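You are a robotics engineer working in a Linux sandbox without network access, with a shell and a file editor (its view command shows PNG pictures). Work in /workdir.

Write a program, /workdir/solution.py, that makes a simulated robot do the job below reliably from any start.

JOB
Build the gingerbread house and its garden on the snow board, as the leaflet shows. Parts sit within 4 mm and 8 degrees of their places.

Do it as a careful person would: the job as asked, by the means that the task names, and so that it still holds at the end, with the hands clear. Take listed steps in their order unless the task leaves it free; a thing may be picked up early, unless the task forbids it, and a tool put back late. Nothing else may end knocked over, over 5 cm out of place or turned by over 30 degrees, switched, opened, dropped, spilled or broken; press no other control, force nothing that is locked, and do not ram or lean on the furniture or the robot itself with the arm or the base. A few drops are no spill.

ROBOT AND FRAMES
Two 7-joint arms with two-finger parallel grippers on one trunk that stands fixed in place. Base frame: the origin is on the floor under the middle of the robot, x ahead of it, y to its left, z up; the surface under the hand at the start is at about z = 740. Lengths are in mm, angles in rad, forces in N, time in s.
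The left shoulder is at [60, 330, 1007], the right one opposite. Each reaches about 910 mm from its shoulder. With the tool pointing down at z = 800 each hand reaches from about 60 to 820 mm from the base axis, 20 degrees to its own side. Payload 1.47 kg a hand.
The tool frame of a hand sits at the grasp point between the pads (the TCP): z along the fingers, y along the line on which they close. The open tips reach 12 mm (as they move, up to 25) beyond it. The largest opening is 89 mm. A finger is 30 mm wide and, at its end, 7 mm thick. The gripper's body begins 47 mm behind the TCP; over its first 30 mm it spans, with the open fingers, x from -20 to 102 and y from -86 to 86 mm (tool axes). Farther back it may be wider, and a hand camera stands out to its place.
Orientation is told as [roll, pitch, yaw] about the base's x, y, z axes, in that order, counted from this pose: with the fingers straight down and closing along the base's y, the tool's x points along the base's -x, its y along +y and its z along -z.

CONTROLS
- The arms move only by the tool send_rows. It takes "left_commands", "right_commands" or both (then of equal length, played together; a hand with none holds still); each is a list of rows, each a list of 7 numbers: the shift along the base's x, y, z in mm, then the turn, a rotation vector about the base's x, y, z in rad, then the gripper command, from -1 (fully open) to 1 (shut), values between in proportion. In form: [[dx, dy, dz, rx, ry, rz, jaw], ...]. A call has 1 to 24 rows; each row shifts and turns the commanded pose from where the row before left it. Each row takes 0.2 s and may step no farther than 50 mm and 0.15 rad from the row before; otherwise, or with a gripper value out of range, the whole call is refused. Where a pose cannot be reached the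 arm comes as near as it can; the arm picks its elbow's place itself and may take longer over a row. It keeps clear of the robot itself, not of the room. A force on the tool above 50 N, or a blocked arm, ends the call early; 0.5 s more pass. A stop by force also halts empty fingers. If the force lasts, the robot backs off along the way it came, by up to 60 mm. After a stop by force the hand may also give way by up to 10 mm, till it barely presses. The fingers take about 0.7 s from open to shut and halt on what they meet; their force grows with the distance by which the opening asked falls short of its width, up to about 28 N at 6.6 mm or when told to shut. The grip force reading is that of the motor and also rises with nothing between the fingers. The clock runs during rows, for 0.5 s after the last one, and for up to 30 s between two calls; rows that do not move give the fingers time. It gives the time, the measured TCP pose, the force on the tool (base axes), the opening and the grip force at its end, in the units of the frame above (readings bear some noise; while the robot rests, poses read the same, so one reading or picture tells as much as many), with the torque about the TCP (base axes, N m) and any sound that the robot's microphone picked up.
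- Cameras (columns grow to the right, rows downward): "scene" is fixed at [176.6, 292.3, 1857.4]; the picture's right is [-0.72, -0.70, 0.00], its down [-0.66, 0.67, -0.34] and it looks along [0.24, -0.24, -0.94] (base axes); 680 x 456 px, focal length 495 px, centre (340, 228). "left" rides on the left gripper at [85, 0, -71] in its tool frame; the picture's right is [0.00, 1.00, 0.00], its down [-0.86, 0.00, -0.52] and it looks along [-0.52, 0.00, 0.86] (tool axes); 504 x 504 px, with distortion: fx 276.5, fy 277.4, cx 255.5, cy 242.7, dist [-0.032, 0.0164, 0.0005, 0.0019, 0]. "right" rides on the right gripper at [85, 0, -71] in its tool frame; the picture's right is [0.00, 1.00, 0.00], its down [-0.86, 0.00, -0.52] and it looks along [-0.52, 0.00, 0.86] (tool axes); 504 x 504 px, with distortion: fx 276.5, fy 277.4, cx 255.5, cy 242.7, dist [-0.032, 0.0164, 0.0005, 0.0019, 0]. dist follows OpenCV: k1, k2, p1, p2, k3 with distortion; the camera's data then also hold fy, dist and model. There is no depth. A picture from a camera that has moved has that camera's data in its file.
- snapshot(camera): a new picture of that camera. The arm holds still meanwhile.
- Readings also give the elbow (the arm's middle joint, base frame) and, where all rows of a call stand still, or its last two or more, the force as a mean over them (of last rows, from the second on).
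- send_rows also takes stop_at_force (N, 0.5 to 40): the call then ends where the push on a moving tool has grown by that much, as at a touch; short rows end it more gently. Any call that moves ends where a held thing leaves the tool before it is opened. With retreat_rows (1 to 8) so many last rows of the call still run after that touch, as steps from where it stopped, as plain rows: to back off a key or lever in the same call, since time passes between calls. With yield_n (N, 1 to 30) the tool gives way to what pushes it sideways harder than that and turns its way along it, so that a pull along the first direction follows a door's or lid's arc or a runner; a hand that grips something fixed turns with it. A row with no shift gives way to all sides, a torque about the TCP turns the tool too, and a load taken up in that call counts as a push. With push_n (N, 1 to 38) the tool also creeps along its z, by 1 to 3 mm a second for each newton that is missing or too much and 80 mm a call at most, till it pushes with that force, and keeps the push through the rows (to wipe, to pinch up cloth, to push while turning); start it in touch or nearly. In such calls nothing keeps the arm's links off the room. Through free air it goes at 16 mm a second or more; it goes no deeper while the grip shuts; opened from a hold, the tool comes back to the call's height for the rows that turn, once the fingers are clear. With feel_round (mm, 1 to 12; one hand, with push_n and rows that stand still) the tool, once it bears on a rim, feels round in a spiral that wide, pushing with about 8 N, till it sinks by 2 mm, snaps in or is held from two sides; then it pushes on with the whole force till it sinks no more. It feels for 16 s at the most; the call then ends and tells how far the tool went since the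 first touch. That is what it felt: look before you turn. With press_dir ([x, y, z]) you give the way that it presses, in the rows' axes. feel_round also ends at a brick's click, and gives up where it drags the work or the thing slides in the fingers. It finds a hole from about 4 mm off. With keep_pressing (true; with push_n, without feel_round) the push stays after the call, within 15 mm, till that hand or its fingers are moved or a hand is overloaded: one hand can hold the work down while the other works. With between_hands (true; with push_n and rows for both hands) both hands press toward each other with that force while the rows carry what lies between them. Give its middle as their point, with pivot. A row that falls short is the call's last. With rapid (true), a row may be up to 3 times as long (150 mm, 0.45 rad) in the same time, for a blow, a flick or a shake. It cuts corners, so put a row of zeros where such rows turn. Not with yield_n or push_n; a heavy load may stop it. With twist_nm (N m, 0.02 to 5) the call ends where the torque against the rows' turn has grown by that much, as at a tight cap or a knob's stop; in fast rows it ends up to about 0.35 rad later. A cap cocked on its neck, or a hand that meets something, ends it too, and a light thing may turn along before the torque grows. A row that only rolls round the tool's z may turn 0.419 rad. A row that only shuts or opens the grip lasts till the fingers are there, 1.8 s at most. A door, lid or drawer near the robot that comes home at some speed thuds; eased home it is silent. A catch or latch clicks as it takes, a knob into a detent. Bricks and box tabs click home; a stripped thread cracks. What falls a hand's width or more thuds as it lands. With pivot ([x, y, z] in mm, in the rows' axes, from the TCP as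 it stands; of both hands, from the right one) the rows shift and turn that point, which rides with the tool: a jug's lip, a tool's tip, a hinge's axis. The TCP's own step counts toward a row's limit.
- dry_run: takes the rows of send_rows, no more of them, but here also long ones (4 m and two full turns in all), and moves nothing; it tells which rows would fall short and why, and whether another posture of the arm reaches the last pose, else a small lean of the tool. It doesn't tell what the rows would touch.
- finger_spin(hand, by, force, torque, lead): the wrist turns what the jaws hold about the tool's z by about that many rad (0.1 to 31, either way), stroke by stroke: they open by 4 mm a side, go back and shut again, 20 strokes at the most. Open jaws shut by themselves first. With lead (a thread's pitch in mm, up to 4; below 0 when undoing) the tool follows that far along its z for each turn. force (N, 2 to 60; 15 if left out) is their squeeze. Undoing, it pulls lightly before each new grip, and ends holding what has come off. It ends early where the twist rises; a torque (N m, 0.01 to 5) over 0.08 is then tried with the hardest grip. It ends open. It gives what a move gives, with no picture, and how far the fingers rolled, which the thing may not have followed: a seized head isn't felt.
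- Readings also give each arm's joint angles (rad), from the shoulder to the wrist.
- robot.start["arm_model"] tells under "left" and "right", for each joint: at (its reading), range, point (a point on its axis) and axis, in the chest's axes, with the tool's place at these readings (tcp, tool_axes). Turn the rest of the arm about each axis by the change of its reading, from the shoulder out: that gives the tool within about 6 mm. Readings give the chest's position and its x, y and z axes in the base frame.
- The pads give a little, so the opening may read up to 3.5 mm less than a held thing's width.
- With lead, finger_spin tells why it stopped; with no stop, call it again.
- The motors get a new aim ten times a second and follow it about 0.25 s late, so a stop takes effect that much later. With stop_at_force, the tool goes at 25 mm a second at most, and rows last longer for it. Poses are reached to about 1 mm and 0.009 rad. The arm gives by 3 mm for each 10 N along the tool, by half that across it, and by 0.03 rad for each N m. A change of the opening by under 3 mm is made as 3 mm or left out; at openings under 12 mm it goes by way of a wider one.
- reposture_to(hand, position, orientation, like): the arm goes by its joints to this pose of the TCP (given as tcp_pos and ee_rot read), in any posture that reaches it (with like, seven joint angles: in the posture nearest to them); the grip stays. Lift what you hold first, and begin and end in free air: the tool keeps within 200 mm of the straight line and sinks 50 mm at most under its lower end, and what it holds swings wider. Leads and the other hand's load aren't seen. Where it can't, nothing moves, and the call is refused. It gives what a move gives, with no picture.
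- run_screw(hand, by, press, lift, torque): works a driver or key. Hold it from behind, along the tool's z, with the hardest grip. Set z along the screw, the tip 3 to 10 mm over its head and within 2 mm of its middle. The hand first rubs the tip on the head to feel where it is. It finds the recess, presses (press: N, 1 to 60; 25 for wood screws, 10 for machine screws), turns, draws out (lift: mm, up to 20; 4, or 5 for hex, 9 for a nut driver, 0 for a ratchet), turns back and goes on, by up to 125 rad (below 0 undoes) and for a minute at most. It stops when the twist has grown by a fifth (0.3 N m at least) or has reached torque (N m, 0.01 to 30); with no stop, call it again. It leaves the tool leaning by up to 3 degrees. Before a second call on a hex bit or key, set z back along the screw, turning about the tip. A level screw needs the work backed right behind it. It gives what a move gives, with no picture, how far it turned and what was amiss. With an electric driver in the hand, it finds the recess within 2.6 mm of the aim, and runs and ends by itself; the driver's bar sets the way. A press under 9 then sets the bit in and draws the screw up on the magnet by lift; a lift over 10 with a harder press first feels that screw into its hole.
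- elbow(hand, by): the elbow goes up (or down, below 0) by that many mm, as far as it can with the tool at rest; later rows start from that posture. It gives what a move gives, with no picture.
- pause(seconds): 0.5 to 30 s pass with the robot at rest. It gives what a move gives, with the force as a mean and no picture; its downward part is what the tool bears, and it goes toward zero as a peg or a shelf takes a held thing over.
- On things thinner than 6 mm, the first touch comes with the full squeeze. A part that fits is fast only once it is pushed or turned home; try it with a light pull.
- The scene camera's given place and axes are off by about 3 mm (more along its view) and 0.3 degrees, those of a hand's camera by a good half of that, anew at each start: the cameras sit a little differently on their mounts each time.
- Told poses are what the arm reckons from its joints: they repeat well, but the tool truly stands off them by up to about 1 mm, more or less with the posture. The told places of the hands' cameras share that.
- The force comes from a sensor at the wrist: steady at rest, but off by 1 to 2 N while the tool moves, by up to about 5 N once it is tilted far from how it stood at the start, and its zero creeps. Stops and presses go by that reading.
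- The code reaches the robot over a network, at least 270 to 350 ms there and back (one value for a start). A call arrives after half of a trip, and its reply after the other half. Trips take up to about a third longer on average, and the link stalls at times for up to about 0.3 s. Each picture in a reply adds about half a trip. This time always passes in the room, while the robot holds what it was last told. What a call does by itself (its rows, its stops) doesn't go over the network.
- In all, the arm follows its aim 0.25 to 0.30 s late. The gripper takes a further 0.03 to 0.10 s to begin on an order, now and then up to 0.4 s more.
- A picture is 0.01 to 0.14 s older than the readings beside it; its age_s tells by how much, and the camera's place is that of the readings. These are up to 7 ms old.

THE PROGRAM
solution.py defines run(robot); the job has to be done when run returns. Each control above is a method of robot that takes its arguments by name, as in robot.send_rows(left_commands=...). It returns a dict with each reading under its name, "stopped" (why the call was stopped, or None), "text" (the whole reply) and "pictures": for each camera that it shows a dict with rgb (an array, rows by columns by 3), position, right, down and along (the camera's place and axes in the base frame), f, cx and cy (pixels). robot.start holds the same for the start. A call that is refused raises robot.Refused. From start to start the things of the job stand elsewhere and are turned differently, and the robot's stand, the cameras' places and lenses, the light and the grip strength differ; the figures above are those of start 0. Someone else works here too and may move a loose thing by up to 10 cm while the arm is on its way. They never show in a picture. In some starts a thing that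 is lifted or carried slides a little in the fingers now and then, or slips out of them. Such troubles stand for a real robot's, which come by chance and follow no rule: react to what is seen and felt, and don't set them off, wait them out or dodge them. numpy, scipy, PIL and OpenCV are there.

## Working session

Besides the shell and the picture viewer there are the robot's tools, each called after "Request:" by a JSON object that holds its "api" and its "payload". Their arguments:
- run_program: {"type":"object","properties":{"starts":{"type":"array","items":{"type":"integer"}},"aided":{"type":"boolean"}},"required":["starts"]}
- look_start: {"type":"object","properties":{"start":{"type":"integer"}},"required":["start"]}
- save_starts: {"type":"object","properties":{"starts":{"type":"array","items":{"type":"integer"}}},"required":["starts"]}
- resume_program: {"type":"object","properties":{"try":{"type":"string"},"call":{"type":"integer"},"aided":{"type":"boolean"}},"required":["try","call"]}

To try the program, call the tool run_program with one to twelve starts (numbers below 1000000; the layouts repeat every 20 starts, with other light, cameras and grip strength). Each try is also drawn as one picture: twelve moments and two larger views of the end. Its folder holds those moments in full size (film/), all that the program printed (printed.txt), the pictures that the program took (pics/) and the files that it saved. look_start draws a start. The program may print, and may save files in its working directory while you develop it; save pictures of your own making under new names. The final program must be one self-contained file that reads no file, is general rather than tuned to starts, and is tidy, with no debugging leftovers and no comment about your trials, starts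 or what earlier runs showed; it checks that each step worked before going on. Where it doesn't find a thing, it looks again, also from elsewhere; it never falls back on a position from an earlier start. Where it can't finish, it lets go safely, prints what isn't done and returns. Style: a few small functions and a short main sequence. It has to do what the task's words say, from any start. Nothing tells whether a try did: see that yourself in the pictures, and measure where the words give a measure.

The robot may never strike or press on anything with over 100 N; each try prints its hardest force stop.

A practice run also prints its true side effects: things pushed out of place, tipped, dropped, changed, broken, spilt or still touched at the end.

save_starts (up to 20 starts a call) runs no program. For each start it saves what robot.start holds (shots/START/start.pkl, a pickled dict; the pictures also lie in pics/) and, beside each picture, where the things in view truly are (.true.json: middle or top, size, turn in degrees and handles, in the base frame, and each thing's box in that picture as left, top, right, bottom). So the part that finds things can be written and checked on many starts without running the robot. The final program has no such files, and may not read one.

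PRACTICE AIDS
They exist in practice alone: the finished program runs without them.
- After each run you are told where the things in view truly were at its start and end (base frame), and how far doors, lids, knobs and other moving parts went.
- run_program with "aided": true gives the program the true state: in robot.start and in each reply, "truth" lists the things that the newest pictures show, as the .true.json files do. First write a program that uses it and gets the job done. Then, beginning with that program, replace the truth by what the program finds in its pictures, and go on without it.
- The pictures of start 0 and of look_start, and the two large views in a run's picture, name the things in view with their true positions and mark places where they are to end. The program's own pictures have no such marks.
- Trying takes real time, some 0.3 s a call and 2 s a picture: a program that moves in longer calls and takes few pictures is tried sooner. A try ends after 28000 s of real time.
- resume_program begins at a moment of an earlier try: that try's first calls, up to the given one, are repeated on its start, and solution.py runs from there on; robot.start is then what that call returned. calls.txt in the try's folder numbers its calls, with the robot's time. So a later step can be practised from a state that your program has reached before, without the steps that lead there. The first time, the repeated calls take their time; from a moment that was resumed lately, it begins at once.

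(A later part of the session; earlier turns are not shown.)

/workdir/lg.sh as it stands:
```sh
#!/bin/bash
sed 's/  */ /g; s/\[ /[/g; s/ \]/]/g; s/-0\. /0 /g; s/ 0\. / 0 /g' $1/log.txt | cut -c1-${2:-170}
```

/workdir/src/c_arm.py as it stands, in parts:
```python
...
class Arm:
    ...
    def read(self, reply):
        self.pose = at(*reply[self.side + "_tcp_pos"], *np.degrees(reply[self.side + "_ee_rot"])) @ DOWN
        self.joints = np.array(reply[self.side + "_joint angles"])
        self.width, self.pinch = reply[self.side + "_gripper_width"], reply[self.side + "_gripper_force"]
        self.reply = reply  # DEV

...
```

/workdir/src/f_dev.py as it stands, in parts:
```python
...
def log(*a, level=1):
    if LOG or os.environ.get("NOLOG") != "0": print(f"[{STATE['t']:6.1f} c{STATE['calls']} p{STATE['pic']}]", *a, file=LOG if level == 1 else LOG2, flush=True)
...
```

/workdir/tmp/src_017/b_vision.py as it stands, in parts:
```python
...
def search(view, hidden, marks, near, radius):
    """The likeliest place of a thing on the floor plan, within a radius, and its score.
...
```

```bash
cd /workdir && ./lg.sh runs/028_start220 165 | sed -n '/^\[659.1/,/^\[9[0-9][0-9]/p' | head -48; echo; ./lg.sh runs/028_start220 165 | sed -n '/^\[1378.5/,$p' | grep -v END | head -30
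```

```text
[659.1 c258 p28] found gable None [606.1 -383.2 740.8 90.2 0.1 -42.1] 0.91 true: [1.3 2.5 -0.] yaw 0 tilt 90/90
[659.1 c258 p28] plan gable: right cost 3.44 grip 18 goal [0. -22. -12. 0 0. 180.]
[680.1 c264 p29] fit gable d [0.7 0.6 -0.1 0 -0.1 0.] share 0.78 n 341 true: [0.6 1.8 0.1] yaw 0 tilt 90/90
[689.5 c269 p29] grip 0.8 width 70.0 force 5.7
[692.1 c271 p29] grip 1.5 width 70.0 force 5.9
[694.7 c273 p29] grip 2.2 width 69.7 force 7.5
[708.5 c279 p30] fit snow board d [0.7 -0.8 0.1 0.1 0.1 -0.1] share 1.00 n 590 
[708.5 c279 p30] hand gable pinch 7.0 width 69.7 true: [-0.2 -0.4 -0.1] yaw 0 tilt 3/3
[722.3 c283 p30] touch (0, -8) at [-0.4 -7.3 1.4] F [0.3 0.2 -0.8]
[723.8 c284 p30] touch (0, -8) at [-0.4 -7.4 1.1] F [0.3 0.1 -1.]
[725.1 c286 p31] fit snow board d [-0.1 0.2 -0.1 0 0 0.1] share 0.98 n 595 
[725.1 c286 p31] gauge [-0.5 -7.4 1.3] true: [0.2 -0.2 -0.6] yaw -0 tilt 3/3
[725.1 c286 p31] foot [0 0.4 0.] 0.52
[732.2 c288 p31] touch [0. 0.] at [0.1 -0.2 -4.6] F [0.3 0.2 -1.2]
[735.7 c289 p31] slide [7.5 0.1 -4.7] F [0. 1.5 -1.1]
[737.6 c290 p31] upright [-4.2 -0.2 7.3 -0.1 -0.2 0.1] F [0.7 0.8 -1.1]
[739.9 c291 p31] push [-4.3 0.4 -0.3 0.2 0.4 -0.1] F [0.4 0.7 0.2]
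[746.0 c296 p32] fit snow board d [0.1 -0.3 -0.1 -0.1 -0.1 -0.] share 0.98 n 506 
[746.0 c296 p32] fit gable d [-0.4 -1.1 0.8 8.1 -0.1 0.] share 0.88 n 165 true: [0. -1. 0.7] yaw -0 tilt 11/8
[746.0 c296 p32] == gable
[746.0 c296 p32] plan gable: left cost 0.18 grip 9 goal [0. -22. -12. 0 0. 0.]
[769.8 c305 p33] fit snow board d [-1. 1.3 0.4 0.2 -0.1 0.1] share 0.97 n 756 
[769.8 c305 p33] fit gable d [-0.5 0.8 -0.1 1.5 0 0.1] share 0.60 n 145 true: [-0.6 1.1 0.2] yaw -0 tilt 11/10
[779.5 c310 p33] grip 0.8 width 5.2 force 26.3
[792.6 c316 p34] fit snow board d [0.6 0 0. 0 0.3 0.] share 0.99 n 722 
[792.6 c316 p34] hand gable pinch 26.5 width 4.9 true: [0.2 -0.8 0.4] yaw 0 tilt 3/3
[807.4 c320 p34] touch (0, -8) at [-0.3 -8.1 0.2] F [0.1 -0.1 0.4]
[808.8 c322 p35] fit snow board d [0.3 -0.2 0 0 0 -0.1] share 0.98 n 696 
[808.8 c322 p35] gauge [-0.6 -7.8 0.3] true: [0.5 -0.8 0.1] yaw -0 tilt 3/3
[815.6 c324 p35] touch [0. 0.] at [0.1 0.4 -4.9] F [0. 0.1 -0.5]
[818.1 c325 p35] slide [3. 0.2 -4.3] F [0.2 0.6 -0.4]
[820.2 c326 p35] upright [0 0.1 7.5 -0.1 0 -0.] F [0.2 1.2 -0.8]
[822.3 c327 p35] push [-0.2 0.7 0.1 -0.1 -0.1 -0.] F [0.1 0.5 1.1]
[828.4 c332 p36] fit snow board d [-0.2 0 -0.2 0 0 0.] share 0.99 n 713 
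[828.4 c332 p36] fit gable d [1.6 1. -0.9 0.3 3.4 -0.4] share 0.73 n 289 true: [-4.8 -0.9 2.3] yaw 0 tilt 0/3
[828.4 c332 p36] == gable
[828.4 c332 p36] plan gable: left cost 0.20 grip 9 goal [0. -22. -12. 0 0. 0.]
[835.4 c336 p37] fit snow board d [-0.1 0.2 0 0.1 0 -0.1] share 0.99 n 693 
[835.4 c336 p37] fit gable d [0.7 0.2 0 0 0.2 -0.3] share 0.66 n 154 true: [-5.6 -1.2 2.3] yaw 0 tilt 0/4
[844.8 c341 p37] grip 0.8 width 4.9 force 26.9
[850.1 c345 p38] fit snow board d [0.5 -0.2 -0.2 0 -0.1 0.1] share 1.00 n 722 
[850.1 c345 p38] hand gable pinch 26.8 width 4.9 true: [-6. -0.8 1.6] yaw -0 tilt 0/3
[867.4 c350 p38] touch (0, -8) at [0. -7.2 -3.3] F [0. -0.3 -0.1]
[868.8 c352 p39] fit snow board d [-0.3 0.1 0.4 0 0.1 0.] share 0.98 n 697 
[868.8 c352 p39] gauge [0.2 -7.3 -3.8] true: [-5.3 -0.7 1.9] yaw 0 tilt 0/3
[874.1 c354 p39] touch [0. 0.] at [0.3 0.1 -0.2] F [0.1 -0.1 0.3]
[878.8 c356 p39] touch [0. -1.] at [-0.2 -0.5 -0.2] F [0.3 -0.5 0.6]
[884.3 c358 p39] touch [0. 1.] at [0.4 0.7 -0.5] F [0.2 -0.7 1.2]

[1378.5 c575 p56] fit snow board d [0.3 1.2 -0.2 -0.1 -0.1 -0.] share 0.80 n 1427 
[1378.5 c575 p56] found gable None [396.1 109.3 752.9 0.1 -6.3 88.1] 0.35 true: [0.2 1. 1.2] yaw -0 tilt 6/6
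[1378.5 c575 p56] plan gable: right cost 0.35 grip 9 goal [0. -22. -12. 0 0. 180.]
[1405.0 c583 p57] fit gable d [0.1 1.4 -1.5 0.1 1.8 -0.7] share 0.85 n 297 true: [-2.2 -0.2 2.7] yaw 1 tilt 6/4
[1414.4 c588 p57] grip 0.8 width 4.9 force 11.3
[1417.0 c590 p57] grip 1.5 width 4.9 force 25.9
[1422.1 c594 p58] fit snow board d [-1. -1.9 -0.1 0.1 0 -0.] share 1.00 n 723 
[1422.1 c594 p58] hand gable pinch 26.4 width 4.9 true: [-1.9 0.2 3.6] yaw 0 tilt 5/3
[1437.5 c598 p58] touch (0, -8) at [0.5 -8.6 -0.5] F [0.4 0.1 -1.4]
[1438.9 c600 p59] fit snow board d [-0.1 0.1 0.2 0 0. -0.] share 1.00 n 640 
[1438.9 c600 p59] gauge [0.5 -8.8 -0.6] true: [-1.5 -0.4 3.5] yaw -0 tilt 4/3
[1445.7 c602 p59] touch [0. 0.] at [0.3 -0.3 -3.8] F [0.6 0.1 -2.2]
[1449.3 c603 p59] slide [4.6 0 -4.3] F [-0.2 2.3 -2.4]
[1451.6 c604 p59] upright [-1.7 -1.2 7.1 0 0.2 -0.1] F [0.8 1.5 -2.6]
[1453.8 c605 p59] push [-1.7 -0.8 -0.6 -0.1 0.6 0.] F [1.1 1.2 -1.]
[1459.9 c610 p60] fit snow board d [-0.1 0 -0.4 0 0 -0.] share 1.00 n 702 
[1459.9 c610 p60] fit gable d [1.2 -0.8 -1.4 0 3.6 0.] share 0.64 n 311 true: [-7.5 0.1 3.1] yaw -0 tilt 0/4
[1459.9 c610 p60] == gable
[1459.9 c610 p60] plan gable: right cost 0.39 grip 9 goal [0. -22. -12. 0 0. 180.]
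[1467.2 c614 p61] fit snow board d [0.2 0.2 0.2 0.1 0 -0.] share 1.00 n 672 
[1467.2 c614 p61] fit gable d [0.5 0 0 -0.1 0.1 0.1] share 0.64 n 154 true: [-8. 0 2.9] yaw -0 tilt 0/4
[1476.8 c619 p61] grip 0.8 width 4.9 force 26.9
[1481.9 c623 p62] fit snow board d [-0.2 0 -0.2 -0.1 0 -0.] share 1.00 n 723 
[1481.9 c623 p62] hand gable pinch 12.0 width 4.9 true: [-7.5 -0.1 -6.5] yaw -0 tilt 6/3
[1490.1 c626 p62] touch (0, -8) at [0.1 -7. 11.4] F [0.7 0.1 -1.4]
[1491.7 c627 p62] touch (0, -8) at [-0.1 -6.9 11.1] F [0.6 0.4 -1.8]
[1493.0 c629 p63] fit snow board d [0 0.1 0.3 0 0. -0.] share 1.00 n 718 
[1493.0 c629 p63] gauge [-0.1 -7. 10.8] true: [-7.6 0.1 -6.8] yaw -0 tilt 6/3
[1500.1 c631 p63] touch [0. 0.] at [0.2 -0.1 -4.4] F [0.4 0.2 -2.2]
[1502.8 c632 p63] slide [4.2 0.2 -4.] F [0.6 0.1 -2.2]
```

```bash
cd /workdir && for s in 227 228 230; do d=runs/028_start$s; echo "#### $d"; ./lg.sh $d 150 | grep -E "FAIL|found|NO GRIP|shove|plan|STOP|GIVE" | grep -v "FAIL transfer\|FAIL test\|FAIL no grip" | sed -n '10,60p' | awk '!/plan (lower|upper)/' | head -34; done
```

```text
#### runs/028_start227
[266.4 c106 p11] STOP send_rows test drop in row 13 of 24
[297.6 c124 p14] found upper tree None [438.2 -10. 761.4 90. 0 -174.2] 0.74 true: [0.9 1.6 -0.7] yaw 0 tilt 90/90
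[328.7 c135 p15] STOP send_rows stopped in row 1 (left hand): the force on the tool passed its limit at 50 N (the readings are from after the stop); t
[429.4 c181 p20] STOP send_rows test drop in row 1 of 4
[466.2 c200 p23] found upper tree None [403.5 -115.7 809. 163.1 5.7 -123.9] 0.17 true: [-11.7 -8.1 -20.6] yaw -52 tilt 0/162
[466.2 c200 p23] NO GRIP None
[527.6 c217 p26] found upper tree snow board [415.2 -107.1 760.5 0.4 0 1.5] 0.47 true: [-1.3 0.4 0.5] yaw 3 tilt 0/0
[527.6 c217 p26] plan fence: right cost 0.30 grip 0 goal [-85. -82. -12. 0 0. 0.]
[570.8 c233 p27] STOP send_rows test drop in row 23 of 24
[613.7 c254 p30] found fence None [350.7 79.1 758.1 0.8 0.7 86.] 0.33 true: [-0.3 0 1.9] yaw 0 tilt 0/1
[613.7 c254 p30] shove 0.56 left [379.1 79.3 811.8 -180. 0 -90.] [319.1 79.3 811.8 -180. 0 -90.]
[664.0 c260 p30] shoved [319.1 78.6 811.3 -179.7 -0.3 -90.2] [0.8 0.6 -0.7]
[697.5 c278 p33] found fence None [339. 83.7 762.4 117.9 0.7 -88.4] 0.62 true: [0.2 4.2 -0.4] yaw -1 tilt 127/118
[697.5 c278 p33] plan fence: left cost 2.45 grip 22 goal [475.6 424.4 743. 90. 0 -135.]
[779.1 c299 p34] plan fence: left cost 3.91 grip 8 goal [-85. -82. -12. 0 0. 180.]
[856.7 c334 p38] plan fence: right cost 0.24 grip 0 goal [85. -82. -12. 0 0. 0.]
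[894.8 c351 p39] STOP send_rows test drop in row 12 of 23
[926.2 c368 p42] found fence None [332.4 -81.8 760.5 111.5 -7. -69.5] 0.67 true: [-0.8 2.5 -0.8] yaw -1 tilt 112/111
[926.2 c368 p42] plan fence: left cost 2.51 grip 22 goal [475.6 424.4 743. 90. 0 -135.]
[1014.6 c392 p43] plan fence: left cost 3.65 grip 8 goal [85. -82. -12. 0 0. 180.]
#### runs/028_start228
[23.1 c14 p2] plan fence: right cost 0.13 grip 0 goal [-85. -82. -12. 0 0. 180.]
[93.9 c34 p4] STOP send_rows test drop in row 1 of 6
[130.2 c53 p7] found fence snow board [538.6 25.8 747.2 0.9 -0.2 97.1] 0.36 true: [1.1 -1.1 6.9] yaw -0 tilt 12/1
[130.2 c53 p7] plan fence: right cost 1.03 grip 1 goal [85. -82. -12. 0 0. 0.]
[175.0 c70 p8] STOP send_rows test drop in row 3 of 14
[213.2 c90 p11] found fence None [569.8 84.8 742.5 90. 0 90.2] 1.14 true: [1.2 0.5 0.2] yaw 1 tilt 90/90
[213.2 c90 p11] shove 1.79 left [576.3 142.8 767.1 -180. 0 -75.] [591.8 84.9 767.1 -180. 0 -75.]
[264.2 c97 p11] shoved [591.4 85.4 767.5 179.6 -0.1 -74.9] [0.1 -0.2 0.2]
[293.0 c114 p14] found fence None [581.5 34.2 742.8 90. 0 102.9] 1.29 true: [0.9 0.2 0.3] yaw 0 tilt 90/90
[293.0 c114 p14] plan fence: left cost 2.14 grip 35 goal [640. 82. 743. 90. 0 0.]
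[368.8 c134 p15] plan fence: right cost 2.98 grip 8 goal [640. -400. 740. 0 0. 180.]
[446.4 c157 p16] plan fence: right cost 1.03 grip 5 goal [85. -82. -12. 0 0. 180.]
[524.2 c190 p20] shove 1.63 right [325. -307.8 771.5 180. 0 60.] [376.9 -337.8 771.5 180. 0 60.]
[563.0 c197 p20] shoved [376.9 -338.1 771.3 -179.9 0 60.2] [-0.4 0 -0.1]
[589.8 c213 p23] found red lollipop None [398.3 -329.7 748.7 0 77.9 -55.2] 0.69 true: [-2.6 -0.4 1.1] yaw 81 tilt 78/78
[589.8 c213 p23] plan red lollipop: right cost 2.08 grip 0 goal [-27. -80. 32. 0 0. 15.]
[644.3 c232 p24] STOP send_rows test drop in row 23 of 24
[672.7 c248 p27] found red lollipop None [424.4 -134. 756.4 0 77.9 117.] 0.71 true: [-1.2 0 -0.4] yaw 78 tilt 80/78
[672.7 c248 p27] plan red lollipop: left cost 1.84 grip 0 goal [-27. -80. 32. 0 0. 150.]
[763.4 c286 p31] plan yellow lollipop: right cost 2.49 grip 0 goal [27. -80. 32. 0 0. 0.]
[810.3 c305 p32] STOP send_rows test drop in row 1 of 24
[850.2 c324 p35] found yellow lollipop None [277.6 -0.8 749.8 0 77.9 -1.1] 0.48 true: [0.9 -0.4 2.5] yaw 75 tilt 74/78
[850.2 c324 p35] plan yellow lollipop: left cost 2.20 grip 1 goal [27. -80. 32. 0 0. 15.]
#### runs/028_start230
[22.2 c14 p2] plan fence: right cost 0.23 grip 0 goal [-85. -82. -12. 0 0. 0.]
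[84.9 c30 p3] STOP send_rows test drop in row 13 of 24
[112.5 c46 p6] found fence None [459.6 -75.3 762.7 90. 0 -89.2] 0.72 true: [0.4 0.3 2.6] yaw -1 tilt 90/90
[112.5 c46 p6] plan fence: left cost 3.91 grip 8 goal [-85. -82. -12. 0 0. 180.]
[158.0 c62 p7] STOP send_rows test drop in row 18 of 24
[192.0 c81 p10] found fence None [395.7 12.7 761.4 90. 0 5.9] 0.70 true: [-0.1 1.7 0.8] yaw 0 tilt 90/90
[192.0 c81 p10] plan fence: right cost 3.62 grip 8 goal [-85. -82. -12. 0 0. 180.]
[287.5 c122 p14] plan fence: right cost 0.17 grip 0 goal [85. -82. -12. 0 0. 0.]
[321.5 c136 p15] STOP send_rows test drop in row 15 of 24
[351.7 c153 p18] found fence None [358.4 -93.1 743.8 90. 0 -84.3] 0.77 true: [0.6 3.2 0.5] yaw 0 tilt 98/90
[351.7 c153 p18] plan fence: left cost 3.83 grip 8 goal [85. -82. -12. 0 0. 180.]
[397.5 c169 p19] STOP send_rows test drop in row 20 of 24
[429.3 c187 p22] found fence None [507.4 -252.6 760.6 90. 0 76.9] 0.09 true: [290.5 9.3 -236.8] yaw 19 tilt 0/90
[472.8 c202 p24] found fence None [574.8 -264.7 849.4 -177.8 -1.9 -104.9] 0.23 true: [-280.3 294.8 36.7] yaw 21 tilt 0/177
[515.4 c221 p27] found fence garden rack [640.3 -299.3 747.5 0.6 -0.1 -103.5] 0.21 true: [-303.4 -356.6 5.] yaw 19 tilt 0/1
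[515.4 c221 p27] plan fence: right cost 0.42 grip 1 goal [85. -82. -12. 0 0. 0.]
[530.5 c225 p28] FAIL it is not in its place true: [-303. -355.2 6.] yaw 19 tilt 0/1
[568.9 c244 p31] found fence None [618. -300.7 798.9 134.1 -5. 79.1] 0.17 true: [321. -264.5 -213.] yaw 17 tilt 0/134
[568.9 c244 p31] plan fence: right cost 2.15 grip 22 goal [640. -202. 743. 90. 0 180.]
[611.1 c250 p32] FAIL it is not in its place true: [321. -264.5 -213.] yaw 17 tilt 0/134
[643.2 c268 p35] found fence None [619.7 -291.7 805.1 159.4 1.4 -103.9] 0.17 true: [-297.4 300.9 136.2] yaw 20 tilt 0/159
[643.2 c268 p35] plan fence: right cost 4.30 grip 18 goal [400. 218. 743. 90. 0 180.]
[690.3 c275 p36] FAIL it is not in its place true: [-297.4 300.9 136.2] yaw 20 tilt 0/159
[738.3 c296 p39] found fence None [589.1 -284.9 782.6 127.4 -12.8 81.7] 0.18 true: [316.7 -234.6 -189.3] yaw 14 tilt 0/126
[738.3 c296 p39] NO GRIP None
[738.3 c296 p39] shove 18.75 right [591.4 -342.2 796.3 180. 0 75.] [623.8 -221.5 796.3 180. 0 75.]
[792.2 c303 p39] shoved [622.2 -220.1 796.5 -179.8 0.1 74.9] [-0.2 -0.6 0.2]
[824.2 c320 p42] found fence None [610.8 -325.8 787.6 109.3 69.3 -172.8] 0.14 true: [84.8 308.4 328.4] yaw 89 tilt 0/97
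[852.1 c332 p44] found fence None [612. -275.2 797.3 124.9 1.3 75.6] 0.21 true: [281.9 -204.8 -279.6] yaw 20 tilt 0/125
[887.0 c349 p47] found fence None [619. -277.1 800.2 -167.5 -0.6 -105.1] 0.18 true: [-277.6 336.9 -68.6] yaw 21 tilt 0/168
[887.0 c349 p47] NO GRIP None
[945.2 c365 p50] found fence None [617.8 -301.8 793.5 159.8 -0.4 76.2] 0.16 true: [309.2 -325.3 -114.3] yaw 20 tilt 0/160
[945.2 c365 p50] NO GRIP None
[945.2 c365 p50] shove 16.09 right [592.2 -284.4 804.2 180. 0 60.] [700.5 -346.9 804.2 180. 0 60.]
```

```bash
cd /workdir && cat rv.py | head -24; ./lg.sh runs/028_start227 260 | sed -n '/^\[297.6/,/^\[3[4-9][0-9]/p' | head -12; grep "find fence" runs/028_start228/log2.txt | head -12 | sed 's/  */ /g' | cut -c1-230
```

```text
# python3 rv.py RUN pic,pic,... [cols] [size] [crop u0,v0,u1,v1 in the turned picture]
from dev import *
d=sys.argv[1]; sel=[int(x) for x in sys.argv[2].split(',')]; cols=int(sys.argv[3]) if len(sys.argv)>3 else 3; size=int(sys.argv[4]) if len(sys.argv)>4 else 600
crop=[int(x) for x in sys.argv[5].split(',')] if len(sys.argv)>5 else [0,0,504,504]
R=pickle.load(open(d+'/records.pkl','rb')); ims=[]
for k in sel:
    v=View(load(pics(d)[k-1]),1.0,at()); s=size/(crop[2]-crop[0])
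    im=cv2.resize(up(v.rgb)[crop[1]:crop[3],crop[0]:crop[2]],None,fx=s,fy=s,interpolation=cv2.INTER_CUBIC)
    if not os.environ.get('RAW'):
      for j,r in enumerate([r for r in R if r['pic']==k]):
        for u,w,ok in r['dots']:
            cv2.circle(im,(int(((503-u-crop[0]+.5)*s-.5)*16),int(((503-w-crop[1]+.5)*s-.5)*16)),16,((0,255,0),(0,255,255))[j%2] if ok else (255,0,0),-1,shift=4)
    cv2.putText(im,str(k),(5,20),0,.7,(255,0,0),2); ims.append(im)
tile(ims,cols)
[297.6 c124 p14] fit snow board d [1.1 -0.6 -0.3 0.1 0 -0.] share 0.87 n 1405 
[297.6 c124 p14] found upper tree None [438.2 -10. 761.4 90. 0 -174.2] 0.74 true: [0.9 1.6 -0.7] yaw 0 tilt 90/90
[297.6 c124 p14] plan upper tree: left cost 3.96 grip 19 goal [-113. -22. 1. 0 0. 90.]
[318.6 c130 p15] fit upper tree d [0 0.1 -0.8 0 -0.1 0.] share 0.58 n 218 true: [0.9 1.5 0.] yaw 0 tilt 90/90
[328.7 c135 p15] STOP send_rows stopped in row 1 (left hand): the force on the tool passed its limit at 50 N (the readings are from after the stop); the commanded pose is now the measured one
[328.7 c135 p15] TEXT ['stops so far: 1, the hardest at 50 N']
[328.7 c135 p15] grip 0.8 width 30.4 force 9.4
[330.9 c136 p15] TEXT ['stops so far: 1, the hardest at 50 N']
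[332.3 c137 p15] TEXT ['stops so far: 1, the hardest at 50 N']
[332.3 c137 p15] grip 1.5 width 30.4 force 10.3
[333.8 c138 p15] TEXT ['stops so far: 1, the hardest at 50 N']
[335.7 c139 p15] TEXT ['stops so far: 1, the hardest at 50 N']
[ 130.2 c53 p7] find fence None [541.6 29.7 752.6 6.4 8.4 -82.5] like [0.78 0.68 0.9 ] sharp [0.62 0.54 0.82] shares [0.76 0.64 0.75] -> 0.31 true: [-1. 0.7 1.6] yaw -1 tilt 12/11
[ 130.2 c53 p7] find fence None [570. 29.2 762.2 90. -0. -82.3] like [0.7 0.5 0.7] sharp [0.45 0.41 0.95] shares [0.24 0.31 0.64] -> 0.17 true: [-1.8 13.8 8.1] yaw -1 tilt 12/90
[ 130.2 c53 p7] find fence None [537.2 31.1 792.8 150.1 -3.8 95.6] like [0.7 0.5 0.6] sharp [0.46 0.44 0.74] shares [0.6 0.51 0.57] -> 0.10 true: [-5.5 -6.1 -6.5] yaw 1 tilt 12/150
[ 130.2 c53 p7] find fence None [546.3 30.1 760.7 -54.4 -0.6 101.1] like [0.57 0.54 0.65] sharp [0.48 0.56 0.65] shares [0.35 0.27 0.31] -> 0.06 true: [-1.7 -8.5 -7.5] yaw -4 tilt 12/54
[ 130.2 c53 p7] find fence None [556.3 36.8 762.6 57.8 5.8 -58.8] like [0.72 0.53 0.61] sharp [0.44 0.4 0.67] shares [0.29 0.24 0.38] -> 0.06 true: [-1.4 1.1 1.2] yaw -24 tilt 12/58
[ 130.2 c53 p7] find fence None [539.6 30.4 750.1 -1.7 -10.6 97.2] like [0.8 0.69 0.76] sharp [0.59 0.59 0.98] shares [0.79 0.83 0.87] -> 0.27 true: [ 1.4 -0.7 4.1] yaw -0 tilt 12/11
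[ 130.2 c53 p7] find fence None [540.1 30.6 750.6 3. 11.3 -82.6] like [0.8 0.66 0.85] sharp [0.6 0.59 0.95] shares [0.79 0.89 0.9 ] -> 0.31 true: [-1.5 0.8 3.6] yaw -0 tilt 12/12
[ 130.2 c53 p7] find fence None [538.8 25.7 794.4 178.8 0.6 96.8] like [0.76 0.58 0.86] sharp [0.57 0.55 0.8 ] shares [0.59 0.8 0.52] -> 0.17 true: [ 1.4 0.9 -3.6] yaw 0 tilt 12/179
[ 130.2 c53 p7] find fence None [543.2 27.3 755.9 2.2 -8. -76.3] like [0.68 0.71 0.83] sharp [0.39 0.56 0.83] shares [0.29 0.65 0.61] -> 0.16 true: [ 2.3 -2.5 -2. ] yaw -7 tilt 12/8
[ 130.2 c53 p7] find fence None [550.7 39.7 783.9 131.6 -31.3 -64.5] like [0.6 0.47 0.82] sharp [0.45 0.5 0.89] shares [0.22 0.23 0.78] -> 0.18 true: [ 1.7 2.3 -3.8] yaw -18 tilt 12/125
[ 130.2 c53 p7] find fence None [538.4 23.7 750.6 4.3 8.3 99.5] like [0.81 0.77 0.81] sharp [0.46 0.58 0.68] shares [0.37 0.72 0.47] -> 0.17 true: [-0.7 -0.2 3.7] yaw -3 tilt 12/9
[ 130.2 c53 p7] find fence snow board [538.6 25.8 747.2 0.9 -0.2 97.1] like [0.76 0.7 0.77] sharp [0.51 0.59 0.85] shares [0.51 0.83 0.7 ] -> 0.36 true: [ 1.1 -1.1 6.9] yaw -0 tilt 12/1
```

```bash
cd /workdir && sed -n '/^class Search/,$p' src/b_vision.py; sed -n '/^def fit/,/^def [a-z_]*(.*$/p' src/b_vision.py | head -50
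```

```text
class Search:
    """Seeks a thing by its colours and edges, among places at which its plan can be.

    marks holds points of the plan by colour, and maps, for each view, where those colours and the edges are.
    The plan's origin is at a fixed height, or else the body's edges rest on a relief, tilted as sway allows.
    """

    def __init__(self, views, maps, marks, height, body, relief, sway):
        self.views, self.maps, self.marks, self.random = views, maps, marks, np.random.default_rng(0)
        self.height, self.body, self.relief, self.sway = height, body, relief, np.array(sway)

    def likeness(self, places):
        """How well each view shows the marks at each place."""
        points = {colour: placed(places, marks) for colour, marks in self.marks.items()}
        return np.array([np.prod([sample(maps[c], view.project(p)).mean(1) + 0.02 for c, p in points.items()], 0)
                         for view, maps in zip(self.views, self.maps)]) ** (1 / len(points))

    def sharpness(self, places):
        """How well each view shows, at each place, those edges of a tumbled plate that face it."""
        if not self.sway.all():
            return np.ones((1, 1))
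        points, tangents, caps = self.body
        starts, ends, scores = placed(places, points), placed(places, points + tangents), []
        turns = Rotation.from_euler("xyz", places[:, 3:], degrees=True).inv()
        for view, maps in zip(self.views, self.maps):
            uv, eyes = view.project(starts), turns.apply(view.pose[:3, 3] - places[:, :3])
            facing = np.maximum(eyes @ caps.T, eyes @ np.cross(tangents, caps).T) >= 0
            along = ((view.project(ends) - uv) @ [1, 1j]) ** 2 * facing
            scores.append(-(sample(maps["edges"], uv) @ [1, -1j] * along).real.sum(1) / np.abs(along).sum(1))
        return (0.4 + 2 * np.array(scores)).clip(0)

    def lowness(self, places):
        """Lets places down onto the relief; tells how low they have come."""
        if self.sway.any():
            points = placed(places, self.body[0])
            places[:, 2] += (TABLE_Z + sample(self.relief, cells(points)) - points[..., 2]).max(1)
        return self.height - places[:, 2]

    def pooled(self, places, scores):
        """One score for each place, mostly from the views that show it; it counts less if few do."""
        shown = [unblocked(self.relief, places[:, :3], view.pose[:3, 3]) &
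                 (np.abs(view.project(places[:, :3]) - view.lens[:2, 2]).max(1) < 235) for view in self.views]
        weights = np.where(shown, 1, 0.1)
        return 0.3 * (scores * weights).max(0) + 0.7 * (scores * weights).sum(0) / weights.sum(0).clip(0.6 * len(shown))

    def merit(self, places):
        return self.pooled(places, self.likeness(places) * self.sharpness(places))

    def resting_merit(self, places):
        return np.exp(self.lowness(places) / 500) * self.merit(places)

    def guesses(self, view, chance, points, count=9000):
        """Places that put one of the points on a pixel of its colour; a third of them stand on edge."""
        rows, columns = np.nonzero(chance >= min(0.45, chance.max()))
        weights = chance[rows, columns].astype(float) ** 4 + 1e-9
        pixels = self.random.choice(np.c_[columns, rows, np.ones(len(rows))], count, p=weights / weights.sum())
        rays = pixels @ inv(view.lens).T @ view.pose[:3, :3].T
        places, upset = np.zeros((count, 6)), self.random.random((count, 1)) ** 2
        angles = self.random.uniform(-1, 1, (count, 3)) * np.c_[upset * [1, 1], np.ones(count)]
        angles[::3, :2] = np.c_[self.random.choice([-1, 1], count), self.random.uniform(-1.5, 1.5, count).round()][::3]
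        places[:, 2], places[:, 3:] = self.height, angles * [*(90 * self.sway), 180]
        points = self.random.choice(points, (count, 1))
        for _ in range(3):
            marks = placed(places, points)[:, 0]
            spots = view.pose[:3, 3] + rays * ((marks[:, 2] - view.pose[2, 3]) / np.minimum(rays[:, 2], -0.01))[:, None]
            places[:, :2] += (spots - marks)[:, :2]
            self.lowness(places)
        return places

    def climb(self, places, merit, steps, scales):
        """Improves places by ever smaller random steps; gives them with the best first."""
        for scale in scales:
            trials = places[:, None] + self.random.normal(0, scale, (len(places), 10, 6)) * steps * (np.arange(10) > 0)[:, None]
            trials[..., 4] = trials[..., 4].clip(-90, 90)
            scores = merit(trials.reshape(-1, 6)).reshape(-1, 10)
            places = trials[np.arange(len(places)), scores.argmax(1)]
        return places[np.argsort(-scores.max(1))]

    def distinct(self, places, count, gap):
        """The first few places that differ by a gap from those before them."""
        points, chosen = placed(places, self.body[0, ::10]), [0]
        for index in range(len(places)):
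            if len(chosen) < count and np.linalg.norm(points[chosen] - points[index], axis=2).mean(1).min() > gap:
                chosen.append(index)
        return places[chosen]

    def run(self, near, radius, hints):
        """A few different likely places within a radius or near hints, and how doubtful they are for not having settled."""
        places = [self.guesses(view, maps[colour], points) for view, maps in zip(self.views, self.maps)
                  for colour, points in self.marks.items() if colour != "blue"]
        places = np.vstack([[*near, self.height, 0, 0, 0], *(p[np.hypot(*(p[:, :2] - near).T) < radius][:3000] for p in places)])
        size, merit = np.ptp(self.marks["blue"], axis=0).max() / 7, self.merit if self.sway.all() else self.resting_merit
        steps = np.array([size, size, size * self.sway.any() / 2, *(15 * self.sway), 17])
        places = self.climb(places[np.argsort(-self.resting_merit(places))[:500]], self.resting_merit, steps, [1, 0.8, 0.6, 0.5, 0.4])
        turned = [place_of(at(*place) @ at(yaw=yaw)) * [1, 1, 1, *self.sway, 1]
                  for place in self.distinct(places, 10, size) for yaw in range(45, 360, 45)]
        places = self.climb(np.vstack([self.distinct(places, 120, size / 2), turned, *hints]), merit, steps, np.geomspace(0.7, 0.15, 12))
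        places = self.climb(self.distinct(places, 30, size / 3), merit, steps, np.geomspace(0.3, 0.03, 16))
        likely = self.distinct(places, 5, size)
        if not self.sway.any():
            return [(place, 1.0) for place in likely]
        scales = np.geomspace(1, 0.03, 16)
        settled = self.climb(likely, self.lowness, [0, 0, 0, *(8 * self.sway), 0], scales)
        settled[:, 3:5] *= np.abs(settled[:, 3:5]) > 3
        return [*((place, 1.0) for place in self.climb(settled, self.resting_merit, [size, size, 0, 0, 0, 10], scales)),
                *((place, 1.2) for place in likely)]
def fit(outlines, frame, slack, reach=10, squash=0.0):
    """The rigid motion that brings outlines onto their pictures' edges, and the share of them that it confirms.

    slack holds how far they may be off along (mm) and about (degrees) the axes of frame,
    and squash by what part they may have given along its y.
    """
    outlines = [o for o in outlines if len(o[2])]
    slack = np.r_[slack[:3], np.radians(slack[3:]), squash, 0.3] + 1e-9
    state = np.zeros(8)  # the shift, the turn, the squash, and how much blur widens the outline

    def pixels(view, points, state):
        return view.project(carry(frame @ from_vector(state[:6]) @ np.diag([1, 1 + state[6], 1, 1]) @ inv(frame), points))

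    for span in (reach, reach, max(3, reach // 2), 3, 2):
        rows, offsets = [np.zeros((0, 8))], [[]]
        for view, colour, points, normals in outlines:
            uv = pixels(view, points, state)
            found, clear = edge_offsets(view, colour, uv, normals, span)
            slopes = [((pixels(view, points, state + d) - uv) * normals).sum(1) / 1e-4 for d in np.eye(7, 8) * 1e-4]
            rows.append(np.c_[np.transpose(slopes), np.ones(len(uv))][clear])
            offsets.append(found[clear] - state[7])
        rows, offsets, step = np.vstack(rows) * slack, np.concatenate(offsets), np.zeros(8)
        for width in np.geomspace(span, max(0.35, span / 8), 8):
            weights = 0.15 / width ** 2 / (1 + ((offsets - rows @ step) / width) ** 2) ** 2
            step = np.linalg.solve(rows.T * weights @ rows + np.eye(8), rows.T * weights @ offsets - state / slack)
        state += step * slack
    fit.state, fit.total, fit.outlines = state, sum(len(o[2]) for o in outlines), [(c, pixels(v, p, state), n) for v, c, p, n in outlines]  # DEV
    confirmed = (np.abs(offsets - rows @ step) < 1).sum()
    return frame @ from_vector(state[:6]) @ inv(frame), confirmed / max(sum(len(o[2]) for o in outlines), 30)


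def foot_shift(view, solid, pose, foot, shifts, hidden):
```

```bash
cd /workdir && export OMP_NUM_THREADS=1 && NOLOG=0 python3 rv.py runs/028_start220 36,37,60 3 600 100,150,400,450
```

```text
(no output)
```

View /workdir/tmp/a.png

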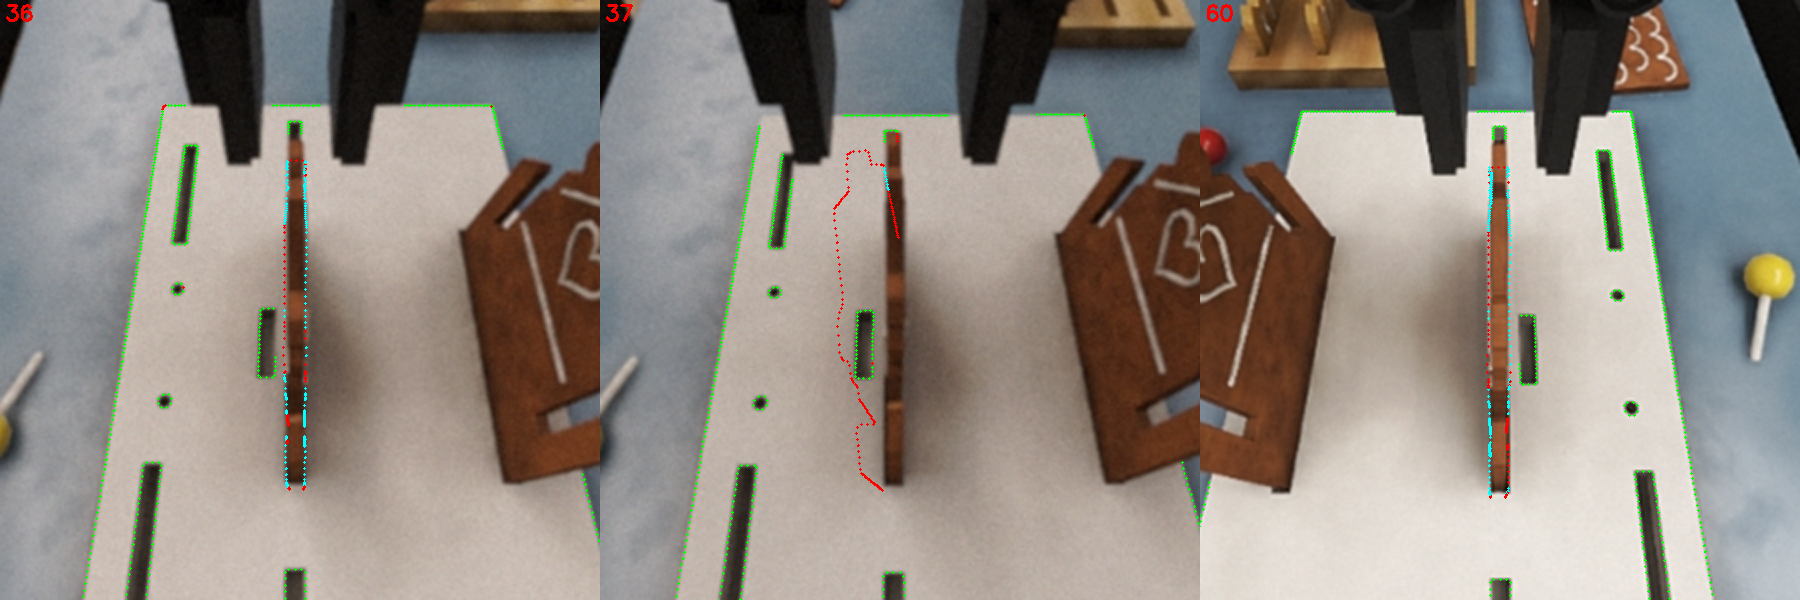

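```bash
cd /workdir && cat > t45.py <<'EOF'
import glob,re,sys,collections,numpy as np
np.set_printoptions(precision=1,suppress=True,linewidth=200)
D=collections.defaultdict(list); again=collections.Counter()
for d in sorted(g for r in sys.argv[1:] for g in glob.glob(f'runs/{r}_*')):
    L=open(d+'/log.txt').read().split('\n')
    for i,l in enumerate(L[:-4]):
        if '   push ' in l and 'fit snow' in L[i+1] and ' fit ' in L[i+2]:
            m=re.search(r'fit (.*?) d \[(.*?)\] share (\S+)',L[i+2])
            D[m[1].split()[-1]].append([*map(float,m[2].split()),float(m[3])])
            nxt=[x for x in L[i+3:i+6] if 'found '+m[1] in x]
            if nxt or float(m[3])<=0.3: print(d[5:],' '.join(L[i+2].split())[:150])
for k,v in D.items():
    v=np.array(v); print(k.ljust(9),len(v),'rms',np.sqrt((v[:,:6]**2).mean(0)),'max',np.abs(v[:,:6]).max(0),'share min',np.sort(v[:,6])[:4]*100)
EOF
python3 t45.py 024 025 026 027 028
```

```text
027_start204 [ 820.7 c283 p30] fit gable d [-1.2 -0.1 -1.1 0.3 -0.9 -0.6] share 0.07 n 218 true: [ -3.2 -9.1 -50.3] yaw 0 tilt 90/1
027_start204 [ 945.2 c338 p37] fit gable d [ 0.1 -0.5 -0.7 0.5 1.6 -0.2] share 0.08 n 204 true: [ -6.3 -5.1 -50.5] yaw 1 tilt 90/2
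027_start204 [1083.8 c398 p44] fit gable d [-0. -0. -0.2 0.1 0.2 -0.8] share 0.06 n 197 true: [ -4.8 -6.9 -50.9] yaw 1 tilt 90/0
027_start204 [1219.9 c457 p51] fit gable d [-0.1 0.9 -1.4 -0.6 1.2 -0.6] share 0.09 n 201 true: [ -4.8 -8. -49.9] yaw 1 tilt 90/1
028_start223 [1174.3 c514 p66] fit candy stick d [ 0.7 -1.3 0.7 0.3 -0.8 -3.8] share 0.25 n 256 true: -
028_start224 [1317.6 c590 p80] fit candy stick d [ 0.2 -0.9 0.1 -0.2 0.4 -0.9] share 0.13 n 232 true: -
028_start224 [1401.2 c637 p87] fit candy stick d [ 0.2 0. 0.2 0. 0.3 -0.1] share 0.21 n 193 true: -
028_start224 [1498.1 c687 p94] fit candy stick d [ 0.3 -0.3 0. -0.1 0.1 0.3] share 0.19 n 221 true: -
028_start224 [1590.6 c733 p101] fit candy stick d [-0.1 0.2 -0.2 0. 0.4 0. ] share 0.16 n 234 true: -
028_start224 [1683.0 c783 p108] fit candy stick d [-0.3 -0.2 0.1 0.2 0.3 -0.6] share 0.18 n 199 true: -
028_start224 [1786.1 c835 p115] fit candy stick d [-0.3 0.4 -0. 0.1 0.3 -0.7] share 0.18 n 181 true: -
028_start224 [1877.8 c883 p122] fit candy stick d [ 0.4 0.8 -0. -0. 0.1 -0.6] share 0.16 n 219 true: -
028_start224 [1968.9 c931 p129] fit candy stick d [-0. 0.5 0. 0.1 0.1 -1. ] share 0.14 n 242 true: -
gable     112 rms [1.1 0.6 1.1 0.8 1.2 0.2] max [1.8 1.5 2.3 8.1 4.5 0.8] share min [6. 7. 8. 9.]
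wall      101 rms [0.9 0.5 0.8 0.3 1.1 0.5] max [1.6 1.3 3.5 1.2 2.  2.1] share min [49. 55. 70. 72.]
door      39 rms [0.5 0.7 0.7 1.  0.5 0.3] max [0.8 1.2 1.7 2.6 1.2 1.2] share min [53. 58. 59. 60.]
panel     73 rms [1.  2.2 0.8 0.4 0.3 0.2] max [2.7 3.3 1.5 1.1 0.8 0.5] share min [87. 89. 89. 90.]
stick     41 rms [0.6 0.5 0.5 0.5 0.7 0.7] max [1.3 1.3 1.1 1.3 1.4 3.8] share min [13. 14. 16. 16.]
tree      130 rms [0.4 0.6 0.7 0.4 0.6 0.6] max [1.8 1.4 1.6 1.4 1.9 1.5] share min [49. 59. 61. 66.]
fence     61 rms [0.7 0.3 0.5 0.5 0.4 0.3] max [1.3 0.8 1.1 1.9 0.9 0.6] share min [79. 80. 86. 90.]
lollipop  54 rms [0.4 0.6 1.1 0.9 0.2 0.1] max [0.9 2.4 2.9 2.6 0.6 0.3] share min [31. 32. 32. 33.]
```

```bash
cd /workdir && ./lg.sh runs/027_start204 150 | awk -F'[][ ]+' '$2>700 && $2<1100' | grep -v "fit snow" | head -52
```

```text
[706.8 c230 p26] grip 0.8 width 71.0 force 5.3
[709.4 c232 p26] grip 1.5 width 69.8 force 6.5
[712.0 c234 p26] grip 2.2 width 69.8 force 7.7
[735.0 c243 p26] == gable
[735.0 c243 p26] plan gable: left cost 3.40 grip 19 goal [0. -22. -12. 0 0. 180.]
[739.7 c246 p26] reposture: [2.22 -0.99 -1.59 1.48 -0.46 1.28 -1.08] [0.6 0.87 -0.18 1.27 -0.54 1.42 2.22]
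[748.8 c250 p27] fit gable d [-0.9 0.2 -1. 0 0.3 -0.] share 0.78 n 338 true: [-0.5 -0.2 1.] yaw -0 tilt 90/90
[758.1 c255 p27] grip 0.8 width 70.6 force 5.3
[760.7 c257 p27] grip 1.5 width 69.8 force 6.7
[763.3 c259 p27] grip 2.2 width 69.4 force 7.6
[781.0 c266 p28] hand gable pinch 7.5 width 69.4 true: [0 -24.8 16.2] yaw 0 tilt 70/3
[798.8 c271 p28] touch (0, -8) at [1.1 -7.5 -5.] F [-0.4 0.2 -0.7]
[800.1 c273 p29] gauge [1.2 -7.8 -4.8] true: [-0.1 -24.2 14.7] yaw 0 tilt 66/3
[800.1 c273 p29] foot [0 -0.4 -0.] 0.05
[806.8 c275 p29] touch [0. 0.] at [0.1 0.8 -4.3] F [-0.4 -0.1 -0.9]
[810.2 c276 p29] slide [8.3 1.6 -4.6] F [-0.4 0.2 -0.8]
[812.1 c277 p29] upright [-3.9 -1.9 7.5 0.3 0 -0.2] F [-0.5 0.2 -0.9]
[814.6 c278 p29] push [-4.7 -1.6 -5.1 0.2 0 -0.3] F [-0.5 0.1 -0.8]
[820.7 c283 p30] fit gable d [-1.2 -0.1 -1.1 0.3 -0.9 -0.6] share 0.07 n 218 true: [-3.2 -9.1 -50.3] yaw 0 tilt 90/1
[820.7 c283 p30] == gable
[846.2 c298 p33] found gable None [523.4 92.8 760.5 90.2 0.1 -84.5] 0.69 true: [0.3 2.7 0.5] yaw -0 tilt 90/90
[846.2 c298 p33] plan gable: right cost 3.84 grip 18 goal [0. -22. -12. 0 0. 180.]
[875.4 c306 p34] fit gable d [-0.6 1. 0.3 -0.1 0.1 0.] share 0.84 n 280 true: [0.8 1.6 0.1] yaw -1 tilt 90/90
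[885.4 c311 p34] grip 0.8 width 70.6 force 6.4
[888.2 c313 p34] grip 1.5 width 69.8 force 7.0
[890.8 c315 p34] grip 2.2 width 69.4 force 7.4
[904.7 c321 p35] hand gable pinch 6.7 width 69.4 true: [-0.2 -23.4 11.7] yaw 0 tilt 62/3
[922.5 c326 p35] touch (0, -8) at [-0.6 -7.5 -5.6] F [1. 0.3 -1.2]
[923.9 c328 p36] gauge [-0.8 -8.1 -5.8] true: [0.5 -23. 11.5] yaw 1 tilt 61/3
[923.9 c328 p36] foot [0 -0.2 -0.] 0.07
[931.2 c330 p36] touch [0. 0.] at [0.6 0.4 -4.5] F [1. 0.3 -1.2]
[934.7 c331 p36] slide [8.7 0.9 -4.6] F [0.9 0.4 -1.2]
[936.6 c332 p36] upright [-5.8 -0.3 7.7 0 -0.2 -0.1] F [1.5 -0.2 -1.]
[939.1 c333 p36] push [-5.3 -0.5 -5.1 -0.1 -0.1 -0.] F [1.1 0.4 -1.4]
[945.2 c338 p37] fit gable d [0.1 -0.5 -0.7 0.5 1.6 -0.2] share 0.08 n 204 true: [-6.3 -5.1 -50.5] yaw 1 tilt 90/2
[945.2 c338 p37] == gable
[986.6 c358 p40] found gable None [519.6 91.7 761. 90.2 -0.1 -83.9] 0.77 true: [-0.4 2.2 -0.3] yaw -0 tilt 90/90
[986.6 c358 p40] plan gable: right cost 3.84 grip 18 goal [0. -22. -12. 0 0. 180.]
[1015.1 c366 p41] fit gable d [-0.3 0.9 -0.2 -0.1 -0.2 0.] share 0.86 n 340 true: [0.1 1.3 -0.2] yaw 0 tilt 90/90
[1024.4 c371 p41] grip 0.8 width 70.6 force 4.9
[1027.0 c373 p41] grip 1.5 width 69.8 force 6.8
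[1029.6 c375 p41] grip 2.2 width 69.8 force 7.7
[1043.6 c381 p42] hand gable pinch 6.8 width 69.4 true: [0.5 -23.3 11.8] yaw 0 tilt 63/3
[1061.5 c386 p42] touch (0, -8) at [0.1 -8.1 -5.9] F [1.5 0.3 -1.2]
[1062.8 c388 p43] gauge [0.5 -7.9 -5.7] true: [0.3 -23.1 11.6] yaw 1 tilt 62/3
[1062.8 c388 p43] foot [0. 0 0.] 0.11
[1069.9 c390 p43] touch [0. 0.] at [-0.4 0.7 -4.3] F [1.2 0.2 -1.2]
[1073.4 c391 p43] slide [7.8 0.9 -4.1] F [1.3 0.2 -1.3]
[1075.3 c392 p43] upright [-3.4 -1. 7.6 0 -0.1 -0.] F [1.4 0.2 -1.2]
[1077.8 c393 p43] push [-4. -1.5 -5.2 0 -0.1 -0.] F [1.4 0.2 -1.2]
[1083.8 c398 p44] fit gable d [0 0 -0.2 0.1 0.2 -0.8] share 0.06 n 197 true: [-4.8 -6.9 -50.9] yaw 1 tilt 90/0
[1083.8 c398 p44] == gable
```

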